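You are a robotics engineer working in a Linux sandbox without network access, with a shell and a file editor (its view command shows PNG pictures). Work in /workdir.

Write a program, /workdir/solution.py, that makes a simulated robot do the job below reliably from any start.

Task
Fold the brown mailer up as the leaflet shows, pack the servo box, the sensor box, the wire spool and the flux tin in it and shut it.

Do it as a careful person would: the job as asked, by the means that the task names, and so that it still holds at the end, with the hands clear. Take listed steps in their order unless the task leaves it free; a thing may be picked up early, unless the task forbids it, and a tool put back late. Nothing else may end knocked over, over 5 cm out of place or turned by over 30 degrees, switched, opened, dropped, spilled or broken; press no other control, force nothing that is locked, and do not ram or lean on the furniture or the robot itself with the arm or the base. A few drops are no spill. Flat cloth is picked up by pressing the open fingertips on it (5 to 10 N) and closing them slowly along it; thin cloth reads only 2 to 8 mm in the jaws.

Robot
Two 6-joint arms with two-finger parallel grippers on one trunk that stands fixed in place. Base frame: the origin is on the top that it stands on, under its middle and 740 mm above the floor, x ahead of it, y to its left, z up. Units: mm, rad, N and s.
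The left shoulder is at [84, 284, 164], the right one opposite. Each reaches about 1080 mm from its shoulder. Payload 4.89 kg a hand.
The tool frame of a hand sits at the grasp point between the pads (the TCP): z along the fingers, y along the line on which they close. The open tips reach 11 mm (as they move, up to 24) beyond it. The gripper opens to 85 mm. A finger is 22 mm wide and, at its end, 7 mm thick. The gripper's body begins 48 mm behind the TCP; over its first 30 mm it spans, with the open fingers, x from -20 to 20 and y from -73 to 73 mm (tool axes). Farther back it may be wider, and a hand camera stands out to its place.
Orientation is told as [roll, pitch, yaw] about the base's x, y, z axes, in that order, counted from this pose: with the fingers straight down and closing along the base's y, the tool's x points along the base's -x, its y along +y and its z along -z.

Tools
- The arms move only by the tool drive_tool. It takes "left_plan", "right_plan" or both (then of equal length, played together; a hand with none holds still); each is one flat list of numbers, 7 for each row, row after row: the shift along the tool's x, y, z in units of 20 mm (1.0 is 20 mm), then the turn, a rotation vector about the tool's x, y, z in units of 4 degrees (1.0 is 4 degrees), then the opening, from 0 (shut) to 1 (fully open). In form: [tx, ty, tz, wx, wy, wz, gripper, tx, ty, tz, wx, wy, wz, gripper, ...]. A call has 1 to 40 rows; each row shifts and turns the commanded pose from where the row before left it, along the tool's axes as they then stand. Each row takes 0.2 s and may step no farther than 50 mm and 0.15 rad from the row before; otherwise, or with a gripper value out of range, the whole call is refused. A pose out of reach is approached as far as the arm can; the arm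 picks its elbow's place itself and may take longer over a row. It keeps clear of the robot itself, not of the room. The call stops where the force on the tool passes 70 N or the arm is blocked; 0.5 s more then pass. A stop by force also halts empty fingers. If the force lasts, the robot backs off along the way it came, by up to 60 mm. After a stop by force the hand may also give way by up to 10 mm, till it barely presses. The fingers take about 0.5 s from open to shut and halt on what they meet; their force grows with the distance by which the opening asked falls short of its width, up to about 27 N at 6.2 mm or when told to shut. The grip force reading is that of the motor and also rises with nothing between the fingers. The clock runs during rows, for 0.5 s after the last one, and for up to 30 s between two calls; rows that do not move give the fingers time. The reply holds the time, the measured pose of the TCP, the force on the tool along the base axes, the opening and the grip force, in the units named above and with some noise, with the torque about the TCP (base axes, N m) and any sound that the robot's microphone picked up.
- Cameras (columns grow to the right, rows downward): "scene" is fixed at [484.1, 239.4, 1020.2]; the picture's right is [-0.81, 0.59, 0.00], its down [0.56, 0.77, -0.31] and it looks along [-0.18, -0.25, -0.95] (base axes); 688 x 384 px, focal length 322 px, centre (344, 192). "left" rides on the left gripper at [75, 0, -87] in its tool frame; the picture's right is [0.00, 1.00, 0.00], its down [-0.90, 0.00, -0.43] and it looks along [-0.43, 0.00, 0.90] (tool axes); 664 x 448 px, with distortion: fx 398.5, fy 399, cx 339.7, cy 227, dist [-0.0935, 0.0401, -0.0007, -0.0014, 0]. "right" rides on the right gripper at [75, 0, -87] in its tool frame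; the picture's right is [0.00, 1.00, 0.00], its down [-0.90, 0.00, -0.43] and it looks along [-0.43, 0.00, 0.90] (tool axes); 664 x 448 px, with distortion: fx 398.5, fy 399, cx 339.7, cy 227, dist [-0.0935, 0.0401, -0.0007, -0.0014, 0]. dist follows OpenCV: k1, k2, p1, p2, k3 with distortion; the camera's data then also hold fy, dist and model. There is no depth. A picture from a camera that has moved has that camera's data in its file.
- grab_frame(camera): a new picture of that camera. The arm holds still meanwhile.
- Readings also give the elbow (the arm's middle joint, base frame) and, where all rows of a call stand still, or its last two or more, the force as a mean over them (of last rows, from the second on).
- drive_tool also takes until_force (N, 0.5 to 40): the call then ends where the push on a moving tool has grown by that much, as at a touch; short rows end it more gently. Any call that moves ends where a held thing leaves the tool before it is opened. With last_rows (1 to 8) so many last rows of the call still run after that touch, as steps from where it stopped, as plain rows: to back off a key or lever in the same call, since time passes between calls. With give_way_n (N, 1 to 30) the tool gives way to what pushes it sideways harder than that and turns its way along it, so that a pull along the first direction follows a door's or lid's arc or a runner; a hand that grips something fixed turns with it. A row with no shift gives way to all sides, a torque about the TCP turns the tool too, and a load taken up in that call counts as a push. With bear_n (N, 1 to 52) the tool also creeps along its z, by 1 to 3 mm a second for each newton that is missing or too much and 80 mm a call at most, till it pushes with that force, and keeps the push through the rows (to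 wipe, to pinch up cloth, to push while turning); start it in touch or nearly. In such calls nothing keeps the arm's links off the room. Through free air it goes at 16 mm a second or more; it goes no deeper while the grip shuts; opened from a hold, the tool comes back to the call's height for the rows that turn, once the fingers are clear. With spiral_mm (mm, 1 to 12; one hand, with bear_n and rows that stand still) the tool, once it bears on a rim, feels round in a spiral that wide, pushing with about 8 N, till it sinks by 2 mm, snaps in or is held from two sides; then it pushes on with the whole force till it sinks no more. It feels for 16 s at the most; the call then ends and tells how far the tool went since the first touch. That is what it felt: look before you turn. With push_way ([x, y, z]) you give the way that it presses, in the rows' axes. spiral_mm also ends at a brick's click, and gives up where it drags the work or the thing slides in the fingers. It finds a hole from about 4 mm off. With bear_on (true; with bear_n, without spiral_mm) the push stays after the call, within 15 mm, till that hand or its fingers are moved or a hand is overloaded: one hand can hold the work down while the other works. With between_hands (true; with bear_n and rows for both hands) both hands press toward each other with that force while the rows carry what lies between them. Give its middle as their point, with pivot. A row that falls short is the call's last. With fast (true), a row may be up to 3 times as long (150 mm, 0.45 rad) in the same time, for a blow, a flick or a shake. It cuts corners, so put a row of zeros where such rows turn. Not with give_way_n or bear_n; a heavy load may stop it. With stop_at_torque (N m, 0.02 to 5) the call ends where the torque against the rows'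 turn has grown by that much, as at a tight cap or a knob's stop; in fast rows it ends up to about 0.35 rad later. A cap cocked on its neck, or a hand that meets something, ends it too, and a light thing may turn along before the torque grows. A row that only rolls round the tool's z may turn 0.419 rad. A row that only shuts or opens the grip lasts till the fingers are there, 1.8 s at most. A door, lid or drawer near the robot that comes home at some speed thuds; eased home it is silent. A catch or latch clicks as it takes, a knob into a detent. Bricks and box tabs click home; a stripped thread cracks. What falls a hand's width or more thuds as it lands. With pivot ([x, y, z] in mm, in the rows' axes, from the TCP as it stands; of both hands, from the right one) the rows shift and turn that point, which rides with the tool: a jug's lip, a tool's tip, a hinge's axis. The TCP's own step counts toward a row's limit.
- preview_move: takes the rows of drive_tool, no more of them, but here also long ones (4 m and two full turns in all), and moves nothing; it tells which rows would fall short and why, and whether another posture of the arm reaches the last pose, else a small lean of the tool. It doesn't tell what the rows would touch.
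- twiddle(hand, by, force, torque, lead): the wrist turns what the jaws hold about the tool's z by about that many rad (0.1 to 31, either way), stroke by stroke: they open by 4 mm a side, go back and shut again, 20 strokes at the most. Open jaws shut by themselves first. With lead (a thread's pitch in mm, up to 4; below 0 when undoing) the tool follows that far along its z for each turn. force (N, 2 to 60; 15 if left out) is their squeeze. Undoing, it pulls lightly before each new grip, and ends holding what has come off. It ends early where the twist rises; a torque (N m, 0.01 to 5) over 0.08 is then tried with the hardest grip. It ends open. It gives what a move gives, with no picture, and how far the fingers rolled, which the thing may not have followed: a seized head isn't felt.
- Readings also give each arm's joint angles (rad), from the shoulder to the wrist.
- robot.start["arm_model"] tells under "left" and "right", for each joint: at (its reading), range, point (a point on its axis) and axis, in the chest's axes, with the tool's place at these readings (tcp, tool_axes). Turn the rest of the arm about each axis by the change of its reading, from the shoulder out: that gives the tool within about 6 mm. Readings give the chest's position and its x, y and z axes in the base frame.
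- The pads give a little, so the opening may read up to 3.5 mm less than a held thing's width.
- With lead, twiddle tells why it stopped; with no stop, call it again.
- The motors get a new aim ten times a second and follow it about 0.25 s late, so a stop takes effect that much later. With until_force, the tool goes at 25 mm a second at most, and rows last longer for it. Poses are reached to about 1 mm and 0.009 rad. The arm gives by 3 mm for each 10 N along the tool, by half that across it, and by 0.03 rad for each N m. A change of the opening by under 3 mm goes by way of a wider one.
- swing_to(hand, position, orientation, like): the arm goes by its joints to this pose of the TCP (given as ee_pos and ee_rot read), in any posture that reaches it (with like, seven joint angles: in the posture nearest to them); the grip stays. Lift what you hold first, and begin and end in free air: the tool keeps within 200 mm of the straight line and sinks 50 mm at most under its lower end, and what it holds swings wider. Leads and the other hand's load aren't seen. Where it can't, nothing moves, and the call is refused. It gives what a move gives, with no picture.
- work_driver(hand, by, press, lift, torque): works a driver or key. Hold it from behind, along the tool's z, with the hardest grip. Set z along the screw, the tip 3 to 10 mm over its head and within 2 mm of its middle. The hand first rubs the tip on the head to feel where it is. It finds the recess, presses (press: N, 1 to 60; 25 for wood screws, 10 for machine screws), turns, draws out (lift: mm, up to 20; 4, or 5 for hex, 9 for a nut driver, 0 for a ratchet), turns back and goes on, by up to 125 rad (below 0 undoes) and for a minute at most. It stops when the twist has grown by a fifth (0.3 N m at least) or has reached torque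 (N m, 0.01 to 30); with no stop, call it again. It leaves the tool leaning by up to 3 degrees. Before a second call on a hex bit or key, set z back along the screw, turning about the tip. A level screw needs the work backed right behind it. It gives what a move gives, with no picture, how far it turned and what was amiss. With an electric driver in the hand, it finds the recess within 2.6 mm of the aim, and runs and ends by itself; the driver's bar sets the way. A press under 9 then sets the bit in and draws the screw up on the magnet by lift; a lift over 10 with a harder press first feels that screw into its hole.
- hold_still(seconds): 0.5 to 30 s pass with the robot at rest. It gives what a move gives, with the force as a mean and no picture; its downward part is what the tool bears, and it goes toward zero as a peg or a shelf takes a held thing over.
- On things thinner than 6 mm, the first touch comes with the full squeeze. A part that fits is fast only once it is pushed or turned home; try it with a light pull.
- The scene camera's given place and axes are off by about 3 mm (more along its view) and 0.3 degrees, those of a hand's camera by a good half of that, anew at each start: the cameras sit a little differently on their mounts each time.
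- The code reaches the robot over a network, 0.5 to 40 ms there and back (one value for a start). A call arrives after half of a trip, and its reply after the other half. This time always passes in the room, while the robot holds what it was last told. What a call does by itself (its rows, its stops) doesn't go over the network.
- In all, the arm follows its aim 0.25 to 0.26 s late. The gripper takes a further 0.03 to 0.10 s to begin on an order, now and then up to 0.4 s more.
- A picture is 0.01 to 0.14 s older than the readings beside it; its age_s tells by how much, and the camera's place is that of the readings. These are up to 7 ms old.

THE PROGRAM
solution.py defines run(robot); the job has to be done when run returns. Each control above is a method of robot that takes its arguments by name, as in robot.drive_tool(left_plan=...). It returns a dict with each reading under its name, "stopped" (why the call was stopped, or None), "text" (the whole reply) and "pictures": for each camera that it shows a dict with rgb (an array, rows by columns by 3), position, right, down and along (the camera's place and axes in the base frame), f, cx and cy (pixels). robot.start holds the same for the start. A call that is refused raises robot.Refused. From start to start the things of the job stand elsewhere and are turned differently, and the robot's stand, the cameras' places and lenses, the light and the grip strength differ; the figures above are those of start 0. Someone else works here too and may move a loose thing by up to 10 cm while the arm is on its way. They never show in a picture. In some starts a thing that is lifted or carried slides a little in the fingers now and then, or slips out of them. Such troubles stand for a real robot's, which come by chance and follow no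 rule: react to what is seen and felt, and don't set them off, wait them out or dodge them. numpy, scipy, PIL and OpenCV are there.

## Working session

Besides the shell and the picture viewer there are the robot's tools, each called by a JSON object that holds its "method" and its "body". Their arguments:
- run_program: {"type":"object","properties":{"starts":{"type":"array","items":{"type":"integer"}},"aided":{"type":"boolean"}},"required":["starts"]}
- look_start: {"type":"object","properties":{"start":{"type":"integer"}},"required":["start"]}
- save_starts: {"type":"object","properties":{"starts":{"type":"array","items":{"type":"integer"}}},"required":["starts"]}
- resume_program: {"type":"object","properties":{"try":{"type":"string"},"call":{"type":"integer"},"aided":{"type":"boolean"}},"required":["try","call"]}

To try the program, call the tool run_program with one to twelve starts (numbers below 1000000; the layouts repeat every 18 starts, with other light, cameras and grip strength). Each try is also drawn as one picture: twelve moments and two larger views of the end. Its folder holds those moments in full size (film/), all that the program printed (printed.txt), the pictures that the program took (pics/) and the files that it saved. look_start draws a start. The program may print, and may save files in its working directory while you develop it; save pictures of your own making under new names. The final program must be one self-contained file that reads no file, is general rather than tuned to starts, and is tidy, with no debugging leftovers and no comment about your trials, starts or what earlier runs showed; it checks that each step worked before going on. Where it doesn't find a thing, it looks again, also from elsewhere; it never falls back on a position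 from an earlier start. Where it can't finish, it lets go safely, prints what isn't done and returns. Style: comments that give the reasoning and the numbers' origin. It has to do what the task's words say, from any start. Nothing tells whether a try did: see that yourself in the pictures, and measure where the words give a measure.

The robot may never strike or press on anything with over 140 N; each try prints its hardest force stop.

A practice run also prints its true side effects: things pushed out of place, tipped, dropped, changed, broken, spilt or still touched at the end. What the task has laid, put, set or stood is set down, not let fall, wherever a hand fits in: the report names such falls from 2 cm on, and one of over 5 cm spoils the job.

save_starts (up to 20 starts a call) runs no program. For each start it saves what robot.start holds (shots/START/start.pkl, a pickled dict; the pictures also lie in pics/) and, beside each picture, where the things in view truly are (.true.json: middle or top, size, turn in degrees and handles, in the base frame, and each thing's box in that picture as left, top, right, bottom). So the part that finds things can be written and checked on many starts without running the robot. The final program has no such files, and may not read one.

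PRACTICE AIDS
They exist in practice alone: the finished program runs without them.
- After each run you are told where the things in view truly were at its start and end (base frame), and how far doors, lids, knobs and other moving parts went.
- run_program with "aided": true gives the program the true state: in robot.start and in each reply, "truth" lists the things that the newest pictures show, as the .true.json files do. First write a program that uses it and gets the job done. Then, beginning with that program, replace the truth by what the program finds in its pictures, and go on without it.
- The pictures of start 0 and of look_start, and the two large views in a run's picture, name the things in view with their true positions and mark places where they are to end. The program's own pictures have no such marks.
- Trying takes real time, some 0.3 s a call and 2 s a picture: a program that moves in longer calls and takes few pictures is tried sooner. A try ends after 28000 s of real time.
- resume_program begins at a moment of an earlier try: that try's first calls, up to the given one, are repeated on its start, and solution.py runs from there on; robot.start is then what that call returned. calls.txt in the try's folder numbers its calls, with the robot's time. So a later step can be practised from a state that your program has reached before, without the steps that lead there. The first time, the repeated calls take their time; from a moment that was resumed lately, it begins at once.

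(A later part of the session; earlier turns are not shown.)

```bash
cd /workdir && cat src/74_work.py
```

```text
# ---------------------------------------------------------------------------- working
HOLD_FORCE, DRAG_FORCE = 37.0, 7.0
ENTRY_FORCE, JAM_FORCE = 8, 32  # a hand that comes in should meet nothing, and no crease takes more than 20 N
DRAG_SHARE, DRAG_STROKE = 0.75, 100.0  # the card follows the fingertips by only this share of their way
DRAG_GRIPS = [hold for hold in ON_FLOOR + ON_LID if hold.cost < 1.5 and abs(hold.p[3, 0] + 18 * hold.R[3, 0, 2]) < 5]
LEANS = (0, 15, -15, 30, -30, 45, -45)
Grasp = collections.namedtuple("Grasp", "merit hand grip opening")


class Worker(Lookout):
    """Carries moves out."""

    def __init__(self, robot):
        super().__init__(robot)
        self.grasp = None  # the last one with which a thing was taken
        self.barred = []  # places to which the mailer could not be slid from the present one

    def press(self, hand, way, newtons, farthest):
        """Go on that way, by so many mm at most, till the hand presses with this force."""
        arms = self.arms
        z = arms.aim[hand][1][:, 2]
        give = 0.15 * (way + z * (z @ way))  # the arm gives 0.3 mm per N along the tool, half that across
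        gone = 0.0
        while (missing := newtons + arms.force(hand) @ way) > 0.15 * newtons:
            if gone > farthest + (5 if missing < newtons / 2 else 0):
                raise Trouble(f"the {hand} hand met nothing to press on")
            step = give * missing if missing < newtons - 3 else way * min(2.5, newtons * give @ way)
            arms.shift(hand, step, step=2, rest=2)
            gone += length(step)

    def take_hold(self, hand, hold, *keep_off, newtons=HOLD_FORCE):
        """The other arm first gets clear of the hold and of some more sets of balls."""
        if self.holding == (hand, hold):
            try:
                return self.park(OTHER[hand], *keep_off) if keep_off else None
            except Trouble:
                pass
        self.let_go()
        arms = self.arms
        self.clear_away(OTHER[hand], self.swept(hand, hold), *keep_off)
        self.travel(hand, *hold.poses(self.mailer, entering=True)[0], hold.opening)
        self.glance(hand)
        poses, (p, R) = hold.poses(self.mailer, entering=True), hold.poses(self.mailer)[3]
        arms.vet(hand, poses[1:] + [(p - (0 if hold.clamps else 0.3 * newtons) * EZ, R)])
        arms.drive(hand, poses[1:3], step=25, rest=1)
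        arms.drive(hand, poses[3:], step=5, rest=2)
        self.holding = hand, hold
        if not hold.clamps:
            return self.press(hand, -EZ, newtons, 22)
        arms.drive(hand, [], 0, rest=4)
        if not 1.0 < arms.width(hand) < 14:
            raise Trouble("the fingers missed the card")
        if hold.entry[0] is not hold.p:
            arms.drive(hand, hold.poses(self.mailer)[3:], step=2)
            self.press(hand, -EZ, 7, 6)
            self.set_back_wall(hand)

    def set_back_wall(self, hand):
        """The hand that has a back ear in its jaws turns the wall till the pictures show it at BACK_HELD."""
        for _ in range(3):
            self.mailer = self.mailer.folded({"back": BACK_HELD})
            lid = self.mailer.folds["lid"]
            self.look(limits={"back": (78, 97), "lid": (lid - 8, lid + 8)}, keenness=0.6)
            lack = BACK_HELD - self.mailer.folds["back"]
            if abs(lack) < 1.7:
                return
            self.arms.drive(hand, [self.mailer.to_base(*with_back_wall(*self.in_mailer(hand), lack))], step=2, rest=2)
        self.mailer = self.mailer.folded({"back": BACK_HELD})

    def let_go(self):
        if self.holding:
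            hand, hold = self.holding
            way_out = self.swept(hand, hold)
            if ball_gap(*way_out, *self.arms.balls(OTHER[hand])).min() < HANDS_GAP + 6:
                with contextlib.suppress(Trouble):
                    self.park(OTHER[hand], way_out)
            poses, self.holding = hold.poses(self.mailer), None
            poses = [(p + (self.arms.aim[hand][0] - poses[3][0]) * [1, 1, 0], R) for p, R in poses]
            if hold.clamps:
                self.arms.drive(hand, [], hold.opening, rest=3)
            self.arms.drive(hand, poses[2:3], step=4)
            self.arms.drive(hand, poses[1::-1], step=30)

    def retreat(self):
        """After a step that went wrong, each hand leaves the card along its fingers, the holding one last."""
        arms, card = self.arms, list(self.mailer.slabs().values())
        for hand in HANDS:
            p, R = arms.aim[hand]
            if not (self.holding and self.holding[0] == hand) and min(slab_gap(card, *arms.balls(hand)), p[2] - 50) < 20:
                with contextlib.suppress(Trouble):
                    if not arms.opening[hand] and arms.width(hand) > 1 and arms.carrying != hand:
                        arms.drive(hand, [], arms.width(hand) + 14, rest=3)
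                    arms.drive(hand, [(p + 3 * EZ - 15 * R[:, 2], R)], step=4)
                    arms.drive(hand, [(p + 10 * EZ - 80 * R[:, 2], R)], step=15)
        with contextlib.suppress(Trouble):
            self.let_go()

    def in_mailer(self, hand):
        """A hand's aim in the mailer's frame."""
        p, R = self.arms.aim[hand]
        return self.mailer.from_base(p), self.mailer.axes.T @ R

    def slide(self, hand, grip, chain):
        """Slide the mailer over the table through a chain of places, or drag it a stroke along that."""
        if not grip.clamps:
            self.let_go()  # fingers that press as hard as a hold does would jam on the table
            chain = chain[np.r_[0, np.cumsum(length(np.diff(chain[:, :2], axis=0)))] < DRAG_STROKE]
            chain = chain[0] + (chain - chain[0]) / DRAG_SHARE
            p, axes = placed(chain, grip.p[[1, 3]])
            chain = chain[:max(np.cumprod(self.room.pose_slack(hand, p, axes[:, None] @ grip.R[[1, 3]], grip.opening)[0].min(1) > -4).sum(), 2)]
        p, axes = placed(chain, grip.p)
        R, rims = axes @ grip.R[3], placed(chain, rim_points(self.mailer.folds))[0]
        passed = self.room.pose_slack(hand, np.vstack([p[:, 3], p[-1]]), np.vstack([R, R[[-1] * 4]]), grip.opening)[2:]
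        self.take_hold(hand, grip, passed, (rims, np.full(rims.shape[1], 10.0)), newtons=DRAG_FORCE)
        start, (held, held_axes) = self.mailer.place, self.in_mailer(hand)
        p, R = placed(chain, held[None])[0][:, 0], axes @ held_axes
        try:
            if grip.clamps:
                self.arms.drive(hand, zip(p + EZ, R), step=18)
                self.arms.drive(hand, [(p[-1], R[-1])], rest=1)
            else:
                self.arms.drive(hand, zip(p, R), step=2.5, rest=2)
        finally:  # the mailer has come along as far as the hand got
            p, R = self.arms.aim[hand]
            yaw = np.degrees(np.arctan2(*(R @ held_axes.T)[1::-1, 0]))
            place = np.r_[(p - turn(EZ, yaw) @ held)[:2], yaw]
            self.mailer = self.mailer.moved(*place if grip.clamps else start + DRAG_SHARE * (place - start) * [1, 1, 0])
        if not grip.clamps:
            self.let_go()
            self.look(place=12.0)

    def grips_to_slide(self):
        """The holds by which the mailer can be slid: first the plainest ones, then all."""
        folds = self.mailer.folds
        if folds["front"] > 70:
            grips = ON_FRONT + [hold for s in SIDES if latched(folds, s) for hold in ON_DOUBLE_WALL[s]]
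        else:
            grips = [grip for grip in DRAG_GRIPS if grip.p[3, 1] < LID_Y or folds["back"] < 5]
        grips = list(itertools.compress(grips, passable(usable(grips, [folds]))))
        plain = [grip for grip in grips if self.holding and grip is self.holding[1]
                 or grip.cost < 0.7 and (abs(grip.p[3, 0]) < 40 or abs(grip.p[3, 1]) < 10)]
        return [some for some in (plain, grips) if some]

    def make_room(self, task, hands=HANDS, elsewhere=False):
        """Slide the mailer to where the hands are less cramped at a task, and from where they can get it
        away again. Returns whether there was such a place."""
        def merit_at(place):
            if any(length((place - other) * SWEEP) < 80 for other in self.barred + [self.mailer.place] * elsewhere):
                return -np.inf
            return (task.staff(self.room, self.mailer.moved(*place), None, hands) or [-np.inf])[0] + roominess(self.room, place)

        def merit_with_exit(place):
            merit = merit_at(place)
            if np.isfinite(merit) and grips[0].clamps:
                p, R = self.mailer.moved(*place).to_base(np.array([g.p for g in grips]), np.array([g.R for g in grips]))
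                merit += comfort(max(self.room.pose_slack(hand, p, R, 36.0, True)[0].min(1).max() for hand in HANDS) - 8)
            return merit

        for grips in self.grips_to_slide():
            found = Places(self.room, self.mailer, grips, self.holding).best(merit_with_exit, task.ideal - 3)
            if found and found[0] > merit_at(self.mailer.place) + 1:
                self.barred.append(found[3][-1])
                self.slide(*found[1:])
                self.barred.clear()
                return True
        return False

    def prepare(self, task):
        """Bring the hands into place for a task. Returns the working hand and its move."""
        staffing = task.staff(self.room, self.mailer, self.holding)
        if staffing is None:
            raise NoWay("the hands cannot get at the mailer")
        _, hand, move, hold = staffing
        if hold:
            self.take_hold(OTHER[hand], hold)
        else:
            self.let_go()
            self.clear_away(OTHER[hand], self.swept(hand, move))
        self.travel(hand, *move.poses(self.mailer)[0], move.openings[0])
        self.glance(hand)
        self.arms.vet(hand, move.poses(self.mailer)[1:])
        return hand, move

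    def pick(self, hand, move):
        """Start a flat flap by the friction of the fingertips on its rim."""
        arms, mailer = self.arms, self.mailer
        poses = move.poses(mailer)
        (above, R), out = poses[1], mailer.axes @ move.out
        for newtons in move.newtons + np.array([0, 1, 2]):
            arms.drive(hand, poses[1:2], step=25, rest=3)
            # The tips have to bear lightly on the table to meet a rim that is only 3 mm high.
            arms.shift(hand, -EZ * (7.0 + min(arms.pose(hand)[0][2] - above[2], 1.5)), step=2, rest=2)
            arms.shift(hand, 0.3 * max(arms.force(hand)[2] - 1.5, 0) * EZ - 6 * out, step=3, rest=2)
            self.press(hand, -out, newtons, 16)
            start = arms.aim[hand][0] * [1, 1, 0] + EZ * (above[2] - 6)
            start, radius = start - out, move.radius - 0.3 * newtons
            angles = np.radians(np.r_[0:6:1.5, 6:move.angle:3, move.angle])
            arms.drive(hand, [(start + radius * ((np.cos(a) - 1) * out + np.sin(a) * EZ), R) for a in angles], rest=15)
            lifted = length(arms.force(hand)) > 1.8
            arms.drive(hand, poses[3:], step=12)
            if lifted:
                return
        raise Trouble("the flap keeps slipping off the fingertips")

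    def push(self, hand, move, dwell=0.0, tilt=0):
        """Push a flap over, hold it there while the crease takes its set, and ease it back. A side flap
        that lies flat is first laid on the fingertips by tilting the mailer."""
        poses = move.poses(self.mailer)
        self.arms.guarded(hand, poses[1:2], ENTRY_FORCE, step=25)
        if tilt:
            holder = self.holding[0]
            level = self.arms.aim[holder]
            self.arms.drive(holder, [self.mailer.to_base(*tilted(*self.in_mailer(holder), tilt))], step=3)
            self.arms.drive(hand, poses[2:3], step=8)
            self.arms.drive(holder, [level], step=3)
        self.arms.guarded(hand, poses[2:move.peak + 1], JAM_FORCE, step=8, rest=1)
        self.arms.wait(dwell)
        self.arms.drive(hand, poses[move.peak + 1:-1], step=12)
        self.arms.drive(hand, poses[-1:], step=30)

    def roll(self, hand, move):
        """Roll a side flap in, squeeze it against the outer wall till its tabs drop into their slots, and press it home.
        Returns whether they were heard to click."""
        arms, poses = self.arms, move.poses(self.mailer)
        clicks = arms.clicks
        arms.guarded(hand, poses[1:2], ENTRY_FORCE, step=25)
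        for opening, keys in itertools.groupby(range(2, move.peak + 1), lambda k: move.openings[k]):
            arms.drive(hand, [poses[k] for k in keys], opening, step=7, rest=1)
        arms.wait(3)
        (first, R), (last, _), rubbed, above, top, away = poses[-6:]
        astride = move.openings[-6]
        arms.drive(hand, [(first, R)], astride, step=5, rest=2)
        # The hand follows the closing fingers, so that the outer one stays on its wall.
        for asked in [*np.arange(astride - 7, 0, -7), 0, 0]:
            width = max(asked, arms.width(hand) - 7, 10)
            arms.drive(hand, [(last + (first - last) * (width - 11) / (astride - 11), R)], asked, rest=2)
        arms.drive(hand, [rubbed], step=2, rest=2)
        if arms.clicks == clicks:
            arms.shift(hand, -4 * EZ, step=2, rest=2)
        # Easing off slowly gives the tabs time to drop.
        for asked in (7, 10.2, ASTRIDE):
            arms.drive(hand, [], asked, rest=3)
        arms.drive(hand, [above], step=20)
        arms.drive(hand, [top], 0, step=4, rest=2)
        arms.shift(hand, -14 * EZ, step=2, rest=2, until_force=25)
        arms.wait(2)
        arms.drive(hand, [above], step=5)
        arms.drive(hand, [away], step=25)
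        return arms.clicks > clicks

    def bend(self, hand, move, dwell):
        """Grip a flap, turn it, and let it go where it comes to rest."""
        arms, poses = self.arms, move.poses(self.mailer)
        arms.drive(hand, poses[1:3], step=20, rest=1)
        arms.drive(hand, [], 0, rest=4)
        arms.drive(hand, poses[3:move.peak + 1], step=6)
        arms.wait(dwell)
        arms.drive(hand, poses[move.peak + 1:-2], step=6)
        arms.drive(hand, [], move.openings[-1], rest=3)
        arms.drive(hand, poses[-2:], step=20)

    def tuck_in(self, hand, move):
        """Swing the lid over, feel the tuck flap in behind the front wall, and press the lid down."""
        arms, poses = self.arms, move.poses(self.mailer)
        arms.guarded(hand, poses[1:2], ENTRY_FORCE, step=25)
        arms.drive(hand, poses[2:-6], step=6, rest=1)
        for deeper in (0, 3, 6):
            entry = [(p + deeper * self.mailer.axes @ [0, 0.85, -0.5], R) for p, R in poses[-7:-4]]
            arms.drive(hand, entry[:1], step=3, rest=1)
            if not arms.drive(hand, entry[1:], step=3, rest=1, until_force=10):
                break
        arms.drive(hand, poses[-4:-3], step=4, rest=1)
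        self._press_lid(hand, poses[-3:-1], poses[-1])

    def try_lid(self, hand, move):
        """Feel whether the lid is right down, which the pictures show poorly. One that is not is pressed."""
        above, near, probe, home = move.poses(self.mailer)
        self.arms.drive(hand, [near], step=20, rest=1)
        proud = self.arms.drive(hand, [probe], step=2, rest=2, until_force=2.5)
        if proud:
            self._press_lid(hand, [home], above)
        else:
            self.arms.drive(hand, [above], step=25)
        return not proud

    def _press_lid(self, hand, poses, away):
        arms = self.arms
        arms.drive(hand, poses + [(poses[-1][0] - 8 * EZ, poses[-1][1])], step=3, rest=2, until_force=18)
        self.press(hand, -EZ, 12, 12)
        arms.wait(12)
        arms.shift(hand, 8 * EZ, step=1.5)
        arms.drive(hand, [away], step=20)

    def best_grasp(self, thing, grips, hands=HANDS):
        """The best Grasp among some grips, or None."""
        near = [other.slab() for other in self.things if other.name != thing.name and other.place is not None]
        near += standing(self.mailer.slabs()).values()
        room, options = copy.copy(self.room), []
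        room.things = [self.leaflet]
        for hand, width, spare in itertools.product(hands, {grip[2] for grip in grips}, (20, 9)):
            some = [grip for grip in grips if grip[2] == width]
            p, R = (np.array(part)[:, None] for part in zip(*[thing.gripped(*grip) for grip in some]))
            slack, q, balls, radii = room.pose_slack(hand, p - np.array([0, 30, 65, 100])[:, None] * R[..., 2], R.repeat(4, 1), width + spare)
            merits = (comfort(slack.min(1) + 2) + comfort(3 * (slab_gap(near, balls, radii).min(1) + 3)) + spare / 10
                      - length((q[:, -1] - self.arms.joints(hand)) * JOINT_SWEEP) / 600)
            options += [Grasp(merit - abs(grip[1]) / 15, hand, grip, width + spare) for merit, grip in zip(merits, some) if np.isfinite(merit)]
        return max(options, default=None)

    def pick_up(self, thing, grips, hand):
        """The thing is sought once more from just above it."""
        arms = self.arms
        for _ in range(3):
            grasp, was = self.best_grasp(thing, grips, [hand]), thing.place
            if grasp is None:
                raise Surprise(f"the {thing.name} is out of this hand's reach")
            p, R = thing.gripped(*grasp.grip)
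            self.clear_away(OTHER[hand], self.room.pose_slack(hand, p - np.outer([0, 100], R[:, 2]), np.array([R, R]), grasp.opening)[2:])
            self.travel(hand, p - 100 * R[:, 2], R, grasp.opening)
            # A thing that was missed at a place and then found there after all is only washed out by glare.
            if not self.note_things(self.view(hand), [thing]) and length(thing.missed_at - was[:2]) > 6:
                thing.missed_at = was[:2]
                raise Surprise(f"the {thing.name} does not show where it was")
            if length((thing.place - was)[:2]) < 8 and abs(thing.place[2] - was[2]) < 10:
                break
        p, R = thing.gripped(*grasp.grip)
        arms.drive(hand, [(p - 35 * R[:, 2], R)], step=25)
        if arms.drive(hand, [(p, R)], step=5, rest=1, until_force=8):
            raise Surprise(f"a finger came down on the {thing.name}")
        arms.drive(hand, [], 0, rest=4)
        self.grasp, arms.carrying = grasp, hand
        self.check_load(thing)
        arms.drive(hand, [(p + 10 * EZ, R)], step=5)
        arms.drive(hand, [(p + 10 * EZ - 60 * R[:, 2], R)], step=20)

    def set_down(self, thing):
        """Set the thing that a hand carries down at its place on the board or the table."""
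        arms, (_, hand, grip, opening) = self.arms, self.grasp
        p, R = thing.gripped(*grip)
        self.travel(hand, p + 10 * EZ - 75 * R[:, 2], R, 0)
        self.check_load(thing)
        arms.drive(hand, [(p + 28 * EZ, R)], step=15)
        arms.drive(hand, [(p - 8 * EZ, R)], step=3, until_force=3)
        if arms.pose(hand)[0][2] > p[2] + 12:
            arms.shift(hand, 60 * EZ, step=15)
            raise Surprise(f"something is in the way of the {thing.name}")
        arms.carrying = None
        arms.drive(hand, [], opening, rest=3)
        arms.drive(hand, [(p - 100 * R[:, 2], R)], step=15, rest=2)

    def unload(self):
        """Set a carried thing down on whatever lies under it."""
        arms, hand = self.arms, self.arms.carrying
        if hand:
            arms.shift(hand, -EZ * (arms.aim[hand][0][2] - 15), step=5, until_force=3)
            arms.carrying = None
            arms.drive(hand, [], self.grasp.opening, rest=3)
            arms.shift(hand, 80 * EZ, step=15)

    def bring_out(self, thing, again):
        """A thing close to an arm's foot or to a wall can only be taken by a leaning hand. It is
        moved to a free spot nearby, from which it can be taken upright."""
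        self.note_things(self.view_points(thing.slab().origin + ring(120, 0, 8), (380, 460)), [other for other in self.things if not other.packed])
        for other in self.things:
            if other.place is None:
                self.search(other)
        some = [grip for grip in thing.grips(LEANS) if not again or self.rng.random() < 0.5]  # a new try is to differ
        grasp, best = self.best_grasp(thing, some) or self.best_grasp(thing, thing.grips(LEANS)), (-np.inf, None)
        if grasp is None:
            raise NoWay(f"no hand gets at the {thing.name}")
        about = [other.slab() for other in self.things if other is not thing and other.place is not None]
        about += list(self.mailer.slabs().values())
        for shift in self.rng.normal(size=(400, 3)) * [1, 1, 0.6] * np.linspace(60, 220, 400)[:, None]:
            moved = copy.copy(thing)
            moved.place = thing.place + shift
            middle = moved.place * [1, 1, 0]
            around = middle + ring(LOAD_RADIUS[0], 0, 8)
            feet = {self.support(point) for point in around}
            if feet in ({0.0}, {BOARD_TOP}) and slab_gap(about, middle[None] + 10 * EZ, LOAD_RADIUS) > 8 and self.room.on_table(around).min() > 20:
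                moved.foot = feet.pop()
                grasps = self.best_grasp(moved, [grasp.grip], [grasp.hand]), self.best_grasp(moved, thing.grips())
                if all(grasps):
                    best = max(best, (sum(g.merit for g in grasps) - length(shift) / 100, moved), key=lambda spot: spot[0])
            if best[0] > -1:
                break
        if best[1] is None:
            raise Trouble(f"there is no free spot for the {thing.name}")
        self.pick_up(thing, [grasp.grip], grasp.hand)
        self.set_down(best[1])
        thing.place, thing.foot = best[1].place, best[1].foot
        self.note_things(self.view(grasp.hand), [thing])

    def check_load(self, thing):
        if abs(self.arms.width(self.grasp.hand) - self.grasp.grip[2]) > 4:
            self.arms.carrying = None
            raise Surprise(f"the {thing.name} is not in the fingers")

    def stow(self, hand, move, thing):
        """Lower a thing till it stands on the floor, and let go of it."""
        arms = self.arms
        while True:
            self.travel(hand, *move.poses(self.mailer)[0], 0)
            self.check_load(thing)
            try:
                view = self.glance(hand)
                break
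            except Surprise:
                self.look(place=8.0)
        slid = thing.slide_in(view, *arms.pose(hand))
        poses = [(p - slid * R[:, 0], R) for p, R in move.poses(self.mailer)]
        arms.drive(hand, poses[1:2], step=20)
        if not arms.drive(hand, poses[2:3], step=5, until_force=4):
            arms.shift(hand, -12 * EZ, step=2, until_force=3)
        if arms.pose(hand)[0][2] > poses[3][0][2] + 12:
            raise Surprise(f"something is in the way of the {thing.name}")
        arms.carrying = None
        arms.drive(hand, [], move.opening, rest=3)
        thing.place, thing.foot = self.spot_for(thing), CARD
        arms.shift(hand, 10 * EZ, step=5)
        arms.drive(hand, poses[:1], step=20, rest=2)
        if not self.note_things(self.view(hand), [thing]):
            with contextlib.suppress(Trouble):  # it was felt to stand on the floor, so it is there unless it shows elsewhere
                self.search(thing)
```

```bash
cd /workdir && cat src/80_job.py src/70_bench.py
```

```text
# ---------------------------------------------------------------------------- the job
MOST_TRIES, MOST_MISHAPS = 6, 10
SPRUNG_LIDS = [{"lid": lid, "tuck": 70.0} for lid in (42.0, 53.0, 62.0)]  # about SET_SHARE of a right angle


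class Step:
    """A piece of folding: its task, the Worker's method that carries it out, and what Lookout.look is to expect after it."""

    def __init__(self, name, make_task, action, outcomes, limits):
        self.name, self.make_task, self.action, self.outcomes, self.limits = name, make_task, action, outcomes, limits

    def task(self):
        return self.make_task()


def side_name(s):
    return "right" if s > 0 else "left"


class Job(Worker):
    """Each stage of the leaflet lists the steps that the pictures show to be still open; they are done till none is left."""

    def __init__(self, robot):
        super().__init__(robot)
        self.tries, self.last_step = collections.Counter(), None
        self.owed = None  # the arguments of a look that has to be taken before anything else is done
        self.clicked, self.lid_down = {s: False for s in SIDES}, False

    def short(self, name, angle, good, enough):
        """Whether a step is due. After two tries, less will do."""
        return angle < (good if self.tries[name] < 2 else enough)

    def pushes(self, dwell, tilt=0):
        return functools.partial(self.push, dwell=dwell, tilt=tilt)

    def wall_steps(self, F):
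        """Flat card cannot be gripped, so each wall is first started by its outermost rim."""
        def ears(wall, value):
            return {(wall + " ear", s): value for s in SIDES}

        def start_front():
            """Once started, the wall no longer passes under the mast, and a blank that is still long may be wedged for good."""
            sequel = Task(front_pushes({**F, "front": 22}), ON_FLOOR) if F["back"] < 28 else None
            return Task(picks(F, ["front"], [(x, -WALL_Y - WALL_HEIGHT) for x in (-55, -32, 32, 55)], 50, 15), ON_FLOOR, sequel=sequel)

        if F["front"] < STARTED:
            yield Step("start the front wall", start_front, self.pick, [{"front": 22}], {"front": (0, 60)})
        elif self.short("fold the front wall", F["front"], 83, 76):
            yield Step("fold the front wall", lambda: Task(front_pushes(F), ON_FLOOR), self.pushes(10),
                       [{"front": 87, **ears("front", -10)}, {}], {"front": (0, 105), **ears("front", (-35, 10))})
        if F["back"] < 28 and F["back"] + F["lid"] + F["tuck"] < STARTED:
            yield Step("start the tuck flap", lambda: Task(picks(F, ["tuck"], [(x, TUCK_END) for x in (-30, 0, 30)], 55, 15), ON_LID),
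                       self.pick, [{"tuck": 23}], {"tuck": (0, 60)})
        elif F["back"] < 28:
            yield Step("raise the back wall", lambda: Task(back_raises(F), ON_FLOOR + ON_SIDE_FLAPS), self.pushes(2),
                       [{"back": 44}, {}], {"back": (0, 75), "tuck": (0, 50)})
        elif self.short("fold the back wall", F["back"], 70, 62):
            yield Step("fold the back wall", lambda: Task(back_overbends(F), lid_stops(F), ("lid", "tuck")), self.pushes(10),
                       [{"back": 80, "lid": -29, **ears("back", -7)}, {}],
                       {"back": (30, 100), "lid": (-50, 20), "tuck": (0, 50), **ears("back", (-35, 10))})

    def ear_steps(self, F):
        for s, wall in itertools.product(SIDES, ("back", "front")):
            ear, name = (wall + " ear", s), f"fold the {side_name(s)} {wall} ear"
            if self.short(name, F[ear], 79, 70):
                yield Step(name, lambda ear=ear: Task(ear_pushes(F, ear), ON_FRONT), self.pushes(10), [{ear: 87}, {}],
                           {ear: (-25, 115), wall: (F[wall] - 14, F[wall] + 6)})

    def side_steps(self, F):
        """One side is finished before the other is begun, for its double wall is what keeps the box square."""
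        for s in sorted(SIDES, key=lambda s: -F["outer", s]):
            outer, top, inner = double_wall(s)[:3]
            name, caught = f"roll the {side_name(s)} side in", latched(F, -s)
            if latched(F, s) and (self.clicked[s] or self.tries[name] >= 3):
                continue
            if F[outer] < 25 and F[top] < 25:
                yield Step(f"raise the {side_name(s)} side", lambda s=s: Task(side_raises(F, s), ON_DOUBLE_WALL[-s] if caught else ON_FRONT, tilt=s),
                           self.pushes(3, s), [{outer: 47}, {}], {outer: (0, 90)})
            else:
                moves = (side_rolls if F[top] + F[inner] < 50 else side_rerolls)({**F, "back": 90}, s)
                holds = (ON_DOUBLE_WALL[-s],) if caught else (ear_clamps(F, -s), [("back ear", -s)])
                yield Step(name, lambda moves=moves, holds=holds: Task(moves, *holds), functools.partial(self.latch, s=s),
                           [{**{panel: 90 for panel in double_wall(s)}, "back": 89}, {outer: 50, top: 42, inner: 67}, {}],
                           {outer: (20, 62), top: (32, 70), inner: (46, 90), "back": (65, 95)})
            if F[outer] > 25:
                return

    def latch(self, hand, move, s):
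        self.clicked[s] = self.roll(hand, move)
        self.let_go()

    def wing_steps(self, F):
        for s in SIDES:
            wing, name = ("wing", s), f"fold the {side_name(s)} wing"
            if F["lid"] < 30 and self.short(name, F[wing], 87, 82):
                yield Step(name, lambda s=s: Task(wing_pushes(F, s), tuck_clamps(F), ["tuck"]), self.pushes(10),
                           [{wing: 93}, {}], {wing: (-10, 130)})

    def lid_steps(self, F):
        holds = wall_top_holds(1) + wall_top_holds(-1), double_wall(1) + double_wall(-1)
        sights = [{}], {"lid": (-40, 70), "tuck": (20, 130)}
        if F["lid"] < 30 and self.short("bend the tuck flap", F["tuck"], 45, 35):
            yield Step("bend the tuck flap", lambda: Task(tuck_bends(F), *holds), functools.partial(self.bend, dwell=8),
                       [{"tuck": 58}, {}], {"tuck": (10, 110), "lid": (F["lid"] - 14, F["lid"] + 25)})
        elif not shut(F):
            yield Step("tuck the lid in", lambda: Task(lid_sweeps(F), *holds), self.shut_lid, *sights)
        elif not self.lid_down:
            yield Step("see that the lid stays down", lambda: Task(lid_presses(F)), self.check_lid, *sights)

    def shut_lid(self, hand, move):
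        self.lid_down = False
        self.tuck_in(hand, move)
        self.see_lid()

    def check_lid(self, hand, move):
        self.lid_down = self.try_lid(hand, move)
        self.see_lid()

    def see_lid(self):
        """The hands keep clear of a lid that has sprung up till they have seen that it has not."""
        self.mailer = self.mailer.folded(SPRUNG_LIDS[1])
        self.let_go()
        if not self.might_be(SPRUNG_LIDS).any():
            self.mailer = self.mailer.folded({"lid": 90.0, "tuck": 90.0})

    def next_step(self, steps, slides, mishaps):
        """The first step that the hands can do in comfort; failing that, the mailer is slid, and None is returned.
        The more often that was done already, the less comfort is asked for."""
        merits = []
        if mishaps in (3, 6, 8) and not slides and self.make_room(steps[0].task, elsewhere=True):
            return None
        for step in steps:
            step.task.shake(self.rng, 2 * max(mishaps, self.tries[step.name] - 1))
            merits.append((step.task.staff(self.room, self.mailer, self.holding) or [-np.inf])[0] - step.task.ideal)
            if merits[-1] > -(7 if self.mailer.folds["front"] > 70 else 12) - 4 * slides - mishaps:
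                return step
        if slides < 8 and any(self.make_room(step.task) for step in steps):
            return None
        if not np.nanmax(merits + [-np.inf]) > -np.inf:
            raise NoWay(f"the hands find no way to {steps[0].name}")
        return steps[np.nanargmax(merits)]

    def recover(self, trouble, mishaps):
        """Get the hands off the mailer. If that has not helped before, the arms start afresh from plain postures."""
        print(f"({trouble})")
        self.room.caution = np.clip(self.room.caution + trouble.caution, -8, 15)
        # Trouble that comes again may be due to a wrong reading of what the last step did.
        again = dict(outcomes=[{}] + self.last_step.outcomes[:1], limits=self.last_step.limits) if self.last_step and mishaps > 1 else {}
        self.owed = self.owed or dict(place=8.0, **again)
        self.retreat()
        lost = isinstance(trouble, Lost)
        if mishaps % 2 == 0:
            for hand in HANDS + HANDS[:1]:
                with contextlib.suppress(Trouble):
                    self.go_home(hand)
        if lost and mishaps > 1:
            self.seek_mailer()

    def catch_up(self):
        if self.owed:
            self.look(**self.owed)
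            self.owed = None

    def carry_out(self, step):
        if self.tries[step.name]:  # the card may have slid in the holding fingers
            self.let_go()
        hand, move = self.prepare(step.task)
        print(step.name)
        self.tries[step.name] += 1
        self.last_step = step
        # If the step is broken off, it is likeliest that nothing has changed.
        self.doubted, self.owed = False, dict(outcomes=step.outcomes[::-1], limits=step.limits, place=8.0)
        step.action(hand, move)
        self.owed = dict(outcomes=step.outcomes, limits=step.limits)
        self.catch_up()

    def fold(self, stage):
        slides = mishaps = 0
        while True:
            try:
                self.catch_up()
                steps = list(stage(self.mailer.folds))
                if not steps or self.tries[steps[0].name] >= MOST_TRIES:
                    break
                step = self.next_step([step for step in steps if self.tries[step.name] < MOST_TRIES], slides, mishaps)
                slides = 0 if step else slides + 1
                if step:
                    self.carry_out(step)
                    mishaps = self.room.caution = 0
            except Trouble as trouble:
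                slides, mishaps = 0, mishaps + 1
                if mishaps > MOST_MISHAPS:
                    raise
                self.recover(trouble, mishaps)
        if steps:
            raise Trouble(f"{MOST_TRIES} tries to {steps[0].name} failed")

    def in_place(self, thing, tolerance):
        if thing.place is None:
            return False
        off = self.mailer.from_base(np.r_[thing.place[:2], 0])[:2] - thing.spot
        askew = 0 if thing.round else wrap(thing.place[2] - self.mailer.yaw, 180)
        return length(off) + abs(askew) / 3 < tolerance

    def fetch(self, thing, mishaps):
        """Bring one thing into the box, or to its spot if it is in there already."""
        task = Task(stowings(self.mailer.folds, thing), fetch_from=thing.slab().origin)

        def ways():
            """(merit, hand, move) for each hand that can both take the thing and stow it."""
            pairs = [(task.staff(self.room, self.mailer, None, [hand]), self.best_grasp(thing, thing.grips(), [hand])) for hand in HANDS]
            return [(staffing[0] + grasp.merit, *staffing[1:3]) for staffing, grasp in pairs if staffing and grasp]

        def draw_near(elsewhere):
            hands = [hand for hand in HANDS if self.best_grasp(thing, thing.grips(), [hand])] or HANDS
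            if elsewhere or (task.staff(self.room, self.mailer, None, hands) or [-np.inf])[0] < task.ideal - 7:
                self.make_room(task, hands, elsewhere)
            self.let_go()

        self.let_go()
        if thing.foot != CARD:
            draw_near(mishaps % 3 == 2)
            if (self.best_grasp(thing, thing.grips()) or [-np.inf])[0] < -4:
                self.bring_out(thing, mishaps > 1)
                draw_near(False)
        if not ways():
            raise NoWay(f"no hand can take the {thing.name} into the box")
        _, hand, move = max(ways(), key=lambda way: way[0] + self.rng.uniform(0, 5 * mishaps))
        self.clear_away(OTHER[hand], self.swept(hand, move))
        self.pick_up(thing, thing.grips(), hand)
        self.stow(hand, move, thing)
        self.doubted = False

    def put_back(self, thing):
        """A thing that is still in a hand goes back to where it was taken from."""
        with contextlib.suppress(Surprise):
            if self.arms.carrying:
                self.check_load(thing)
                self.set_down(thing)

    def pack(self, thing):
        print(f"pack the {thing.name}")
        for attempt in range(MOST_MISHAPS + 2):
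            try:
                self.put_back(thing)
                if self.owed or thing.place is None:
                    self.catch_up()
                    self.search(thing)
                if not self.in_place(thing, 7 + 2 * attempt):
                    self.fetch(thing, attempt)
                thing.packed = self.in_place(thing, 7 + 2 * attempt)
            except Trouble as trouble:
                self.recover(trouble, attempt + 1)
            if thing.packed:
                self.room.caution = 0.0
                return
        raise Trouble(f"the {thing.name} does not get to its place")

    def stand_clear(self):
        self.let_go()
        for hand in HANDS:
            with contextlib.suppress(Trouble):
                self.park(hand, (self.mailer.origin[None] + BOX_HEIGHT / 2 * EZ, np.array([110.0])))

    def work(self):
        self.survey()
        for stage in (self.wall_steps, self.ear_steps, self.side_steps):
            self.fold(stage)
        for thing in self.things:
            self.pack(thing)
        self.fold(self.wing_steps)
        self.fold(self.lid_steps)
        if self.might_be([{("wing", s): 5.0} for s in SIDES]).any():
            raise Trouble("a wing of the lid may be sticking out")
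        self.stand_clear()


def run(robot):
    job = Job(robot)
    try:
        job.work()
        print("The mailer is folded, packed and shut.")
    except (Trouble, robot.Refused) as trouble:
        print(f"Not finished: {trouble}.")
        print("Not packed:", ", ".join(thing.name for thing in job.things if not thing.packed) or "nothing")
        print("The mailer is not known to be shut.")
        with contextlib.suppress(Trouble, robot.Refused):
            if job.mailer:
                job.unload()
                job.retreat()


# ---------------------------------------------------------------------------- getting about
LOAD_RADIUS = np.array([42.0])  # round the middle of the pads, enough for any of the things to pack
HOMES = np.array(list(itertools.product((150.0, 300, 450), (-280, -420, -560), (330, 430))))  # for the right hand


class Bench:
    """The robot at its table: gets the hands about."""

    def __init__(self, robot):
        self.arms, self.rng = Arms(robot), np.random.default_rng(2)
        self.room = self.leaflet = self.mailer = self.holding = None

    def slack_function(self, hand, opening, alone=False):
        other = self.arms.balls(OTHER[hand])
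        other = [part[-len(LINK_RADII):][FIXED_LINKS] for part in other] if alone else other
        card = list(self.mailer.slabs().values()) if self.mailer else []
        gripper = np.zeros(len(gripper_balls(opening)[1]), bool)
        moving, outer = ~np.r_[gripper, FIXED_LINKS], ~np.r_[gripper, LOW_LINKS]

        def slack_of(q):
            slack, balls, radii = self.room.arm_slack(hand, q, opening)
            if self.arms.carrying == hand:
                load = balls[..., :PAD_BALLS, :].mean(-2, keepdims=True)
                slack = np.minimum(slack, slab_gap(card + self.room.things, load, LOAD_RADIUS))
            # Work may lie closer to the leaflet than travel should, so a lack of that gap counts for less.
            past_leaflet = slab_gap([self.leaflet], balls[..., outer, :], radii[outer]) - LEAFLET_GAP
            return np.minimum.reduce([slack, ball_gap(balls, radii, *other) - HANDS_GAP - 6 - self.room.caution,
                                      np.maximum(past_leaflet, past_leaflet / 4),
                                      slab_gap(card, balls[..., moving, :], radii[moving]) - 12])
        return slack_of

    def path_to(self, hand, p, R, opening, alone=False, detours=True):
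        goal, reach = inverse_kinematics(hand, p, R)
        slack_of = self.slack_function(hand, max(opening, self.arms.opening[hand]), alone)
        if reach < 0 or slack_of(goal) < -12:
            return None
        return find_path(hand, self.arms.joints(hand), goal, slack_of, self.arms.trail[hand], detours)

    def travel(self, hand, p, R, opening):
        """Take a hand through free air to a pose; the other arm makes way if need be."""
        path = self.path_to(hand, p, R, opening)
        if path is None and not self.holding:
            wanted = self.path_to(hand, p, R, opening, alone=True)
            if wanted:
                line = np.vstack([joint_line(a, b, 90) for a, b in zip(wanted, wanted[1:])])
                self.park(OTHER[hand], self.room.arm_slack(hand, line, opening, rough=True)[1:])
                path = self.path_to(hand, p, R, opening)
        if path is None:
            raise NoWay(f"the {hand} arm has no free way")
        self.arms.follow(hand, path, opening, rest=2)

    def park(self, hand, *keep_off):
        """Take an arm to the nearest posture that is well clear of some sets of balls."""
        arms = self.arms
        now, opening = arms.joints(hand), arms.opening[hand]
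        balls = np.vstack([np.column_stack([b.reshape(-1, 3), np.resize(r, b.size // 3)]) for b, r in keep_off])
        balls = np.vstack([balls, balls + [0, 0, 70, 0]])  # an arm that hangs just over the other one boxes it in
        balls = balls[np.unique(np.round(balls / 25), axis=0, return_index=True)[1]]

        def gap_at(q):
            own, radii = self.room.arm_slack(hand, q, opening, rough=True)[1:]
            moving = length(own - ARM_BASE * MIRROR[hand] * [1, 1, 0.5]) > 125
            return ball_gap(own[moving], radii[moving], balls[:, :3], balls[:, 3])

        if gap_at(now) > 45:
            return
        (p, R), rng, slack_of = arms.aim[hand], self.rng, self.slack_function(hand, opening)
        R = np.array([R, tool_axes(np.degrees(np.arctan2(R[1, 0], R[0, 0])))] * 150)
        p = p + rng.normal(size=(300, 3)) * [200, 200, 0] + EZ * rng.uniform(0, 350, (300, 1))
        for _ in range(5):
            q, reach = inverse_kinematics(hand, p, R)
            q = q[(reach > 0.05) & (slack_of(q) > 3)]
            gap = np.array([gap_at(posture) for posture in q])
            cost = length((q - now) * JOINT_SWEEP) + 8 * np.maximum(80 - gap, 0) + 15 * np.maximum(20 - slack_of(q), 0)
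            for i in [i for i in np.argsort(cost) if gap[i] > HANDS_GAP + 15][:3]:
                path = find_path(hand, now, q[i], slack_of, arms.trail[hand])
                if path:
                    return arms.follow(hand, path)
            # Nothing nearby will do, so the search goes on round the clearest postures so far, and anywhere.
            q = q[np.argsort(-gap)[:15]].repeat(40, 0)
            p, R, _ = forward_kinematics(hand, np.vstack([q + 0.25 * rng.normal(size=q.shape), any_postures(rng, 2000, *JOINT_RANGE.T)]))
        raise NoWay(f"the {hand} arm cannot make way")

    def clear_away(self, hand, *keep_off):
        """Park an arm; if the other one has it boxed in, that one draws back first."""
        try:
            self.park(hand, *keep_off)
        except Trouble:
            balls, radii = self.arms.balls(hand)
            self.park(OTHER[hand], (balls, radii + 90))
            self.park(hand, *keep_off)

    def rise_over_leaflet(self, hand):
        """A hand may begin so close to the leaflet, even astride of its edge, that straight up is its only safe way."""
        lack = LEAFLET_SLOPE[2] + 2 * LEAFLET_GAP + tip_reach(FULL_OPENING) - self.arms.aim[hand][0][2]
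        if lack > 0 and slab_gap([self.leaflet], *self.arms.balls(hand)) < 2 * LEAFLET_GAP:
            self.arms.shift(hand, lack * EZ, step=15)

    def go_home(self, hand):
        """Take an arm to a plain posture in open air on its own side, from which most ways are free."""
        arms, p = self.arms, HOMES * MIRROR[hand]
        q, reach = inverse_kinematics(hand, p, np.broadcast_to(TOOL_DOWN, (len(p), 3, 3)))
        slack_of = self.slack_function(hand, arms.opening[hand])
        slack = np.minimum(slack_of(q), 100 * reach)
        for i in np.argsort(-slack)[:2]:
            path = slack[i] > 0 and find_path(hand, arms.joints(hand), q[i], slack_of, arms.trail[hand])
            if path:
                return arms.follow(hand, path)

    def swept(self, hand, move):
        return self.room.pose_slack(hand, *self.mailer.to_base(move.p, move.R), move.opening)[2:]
```

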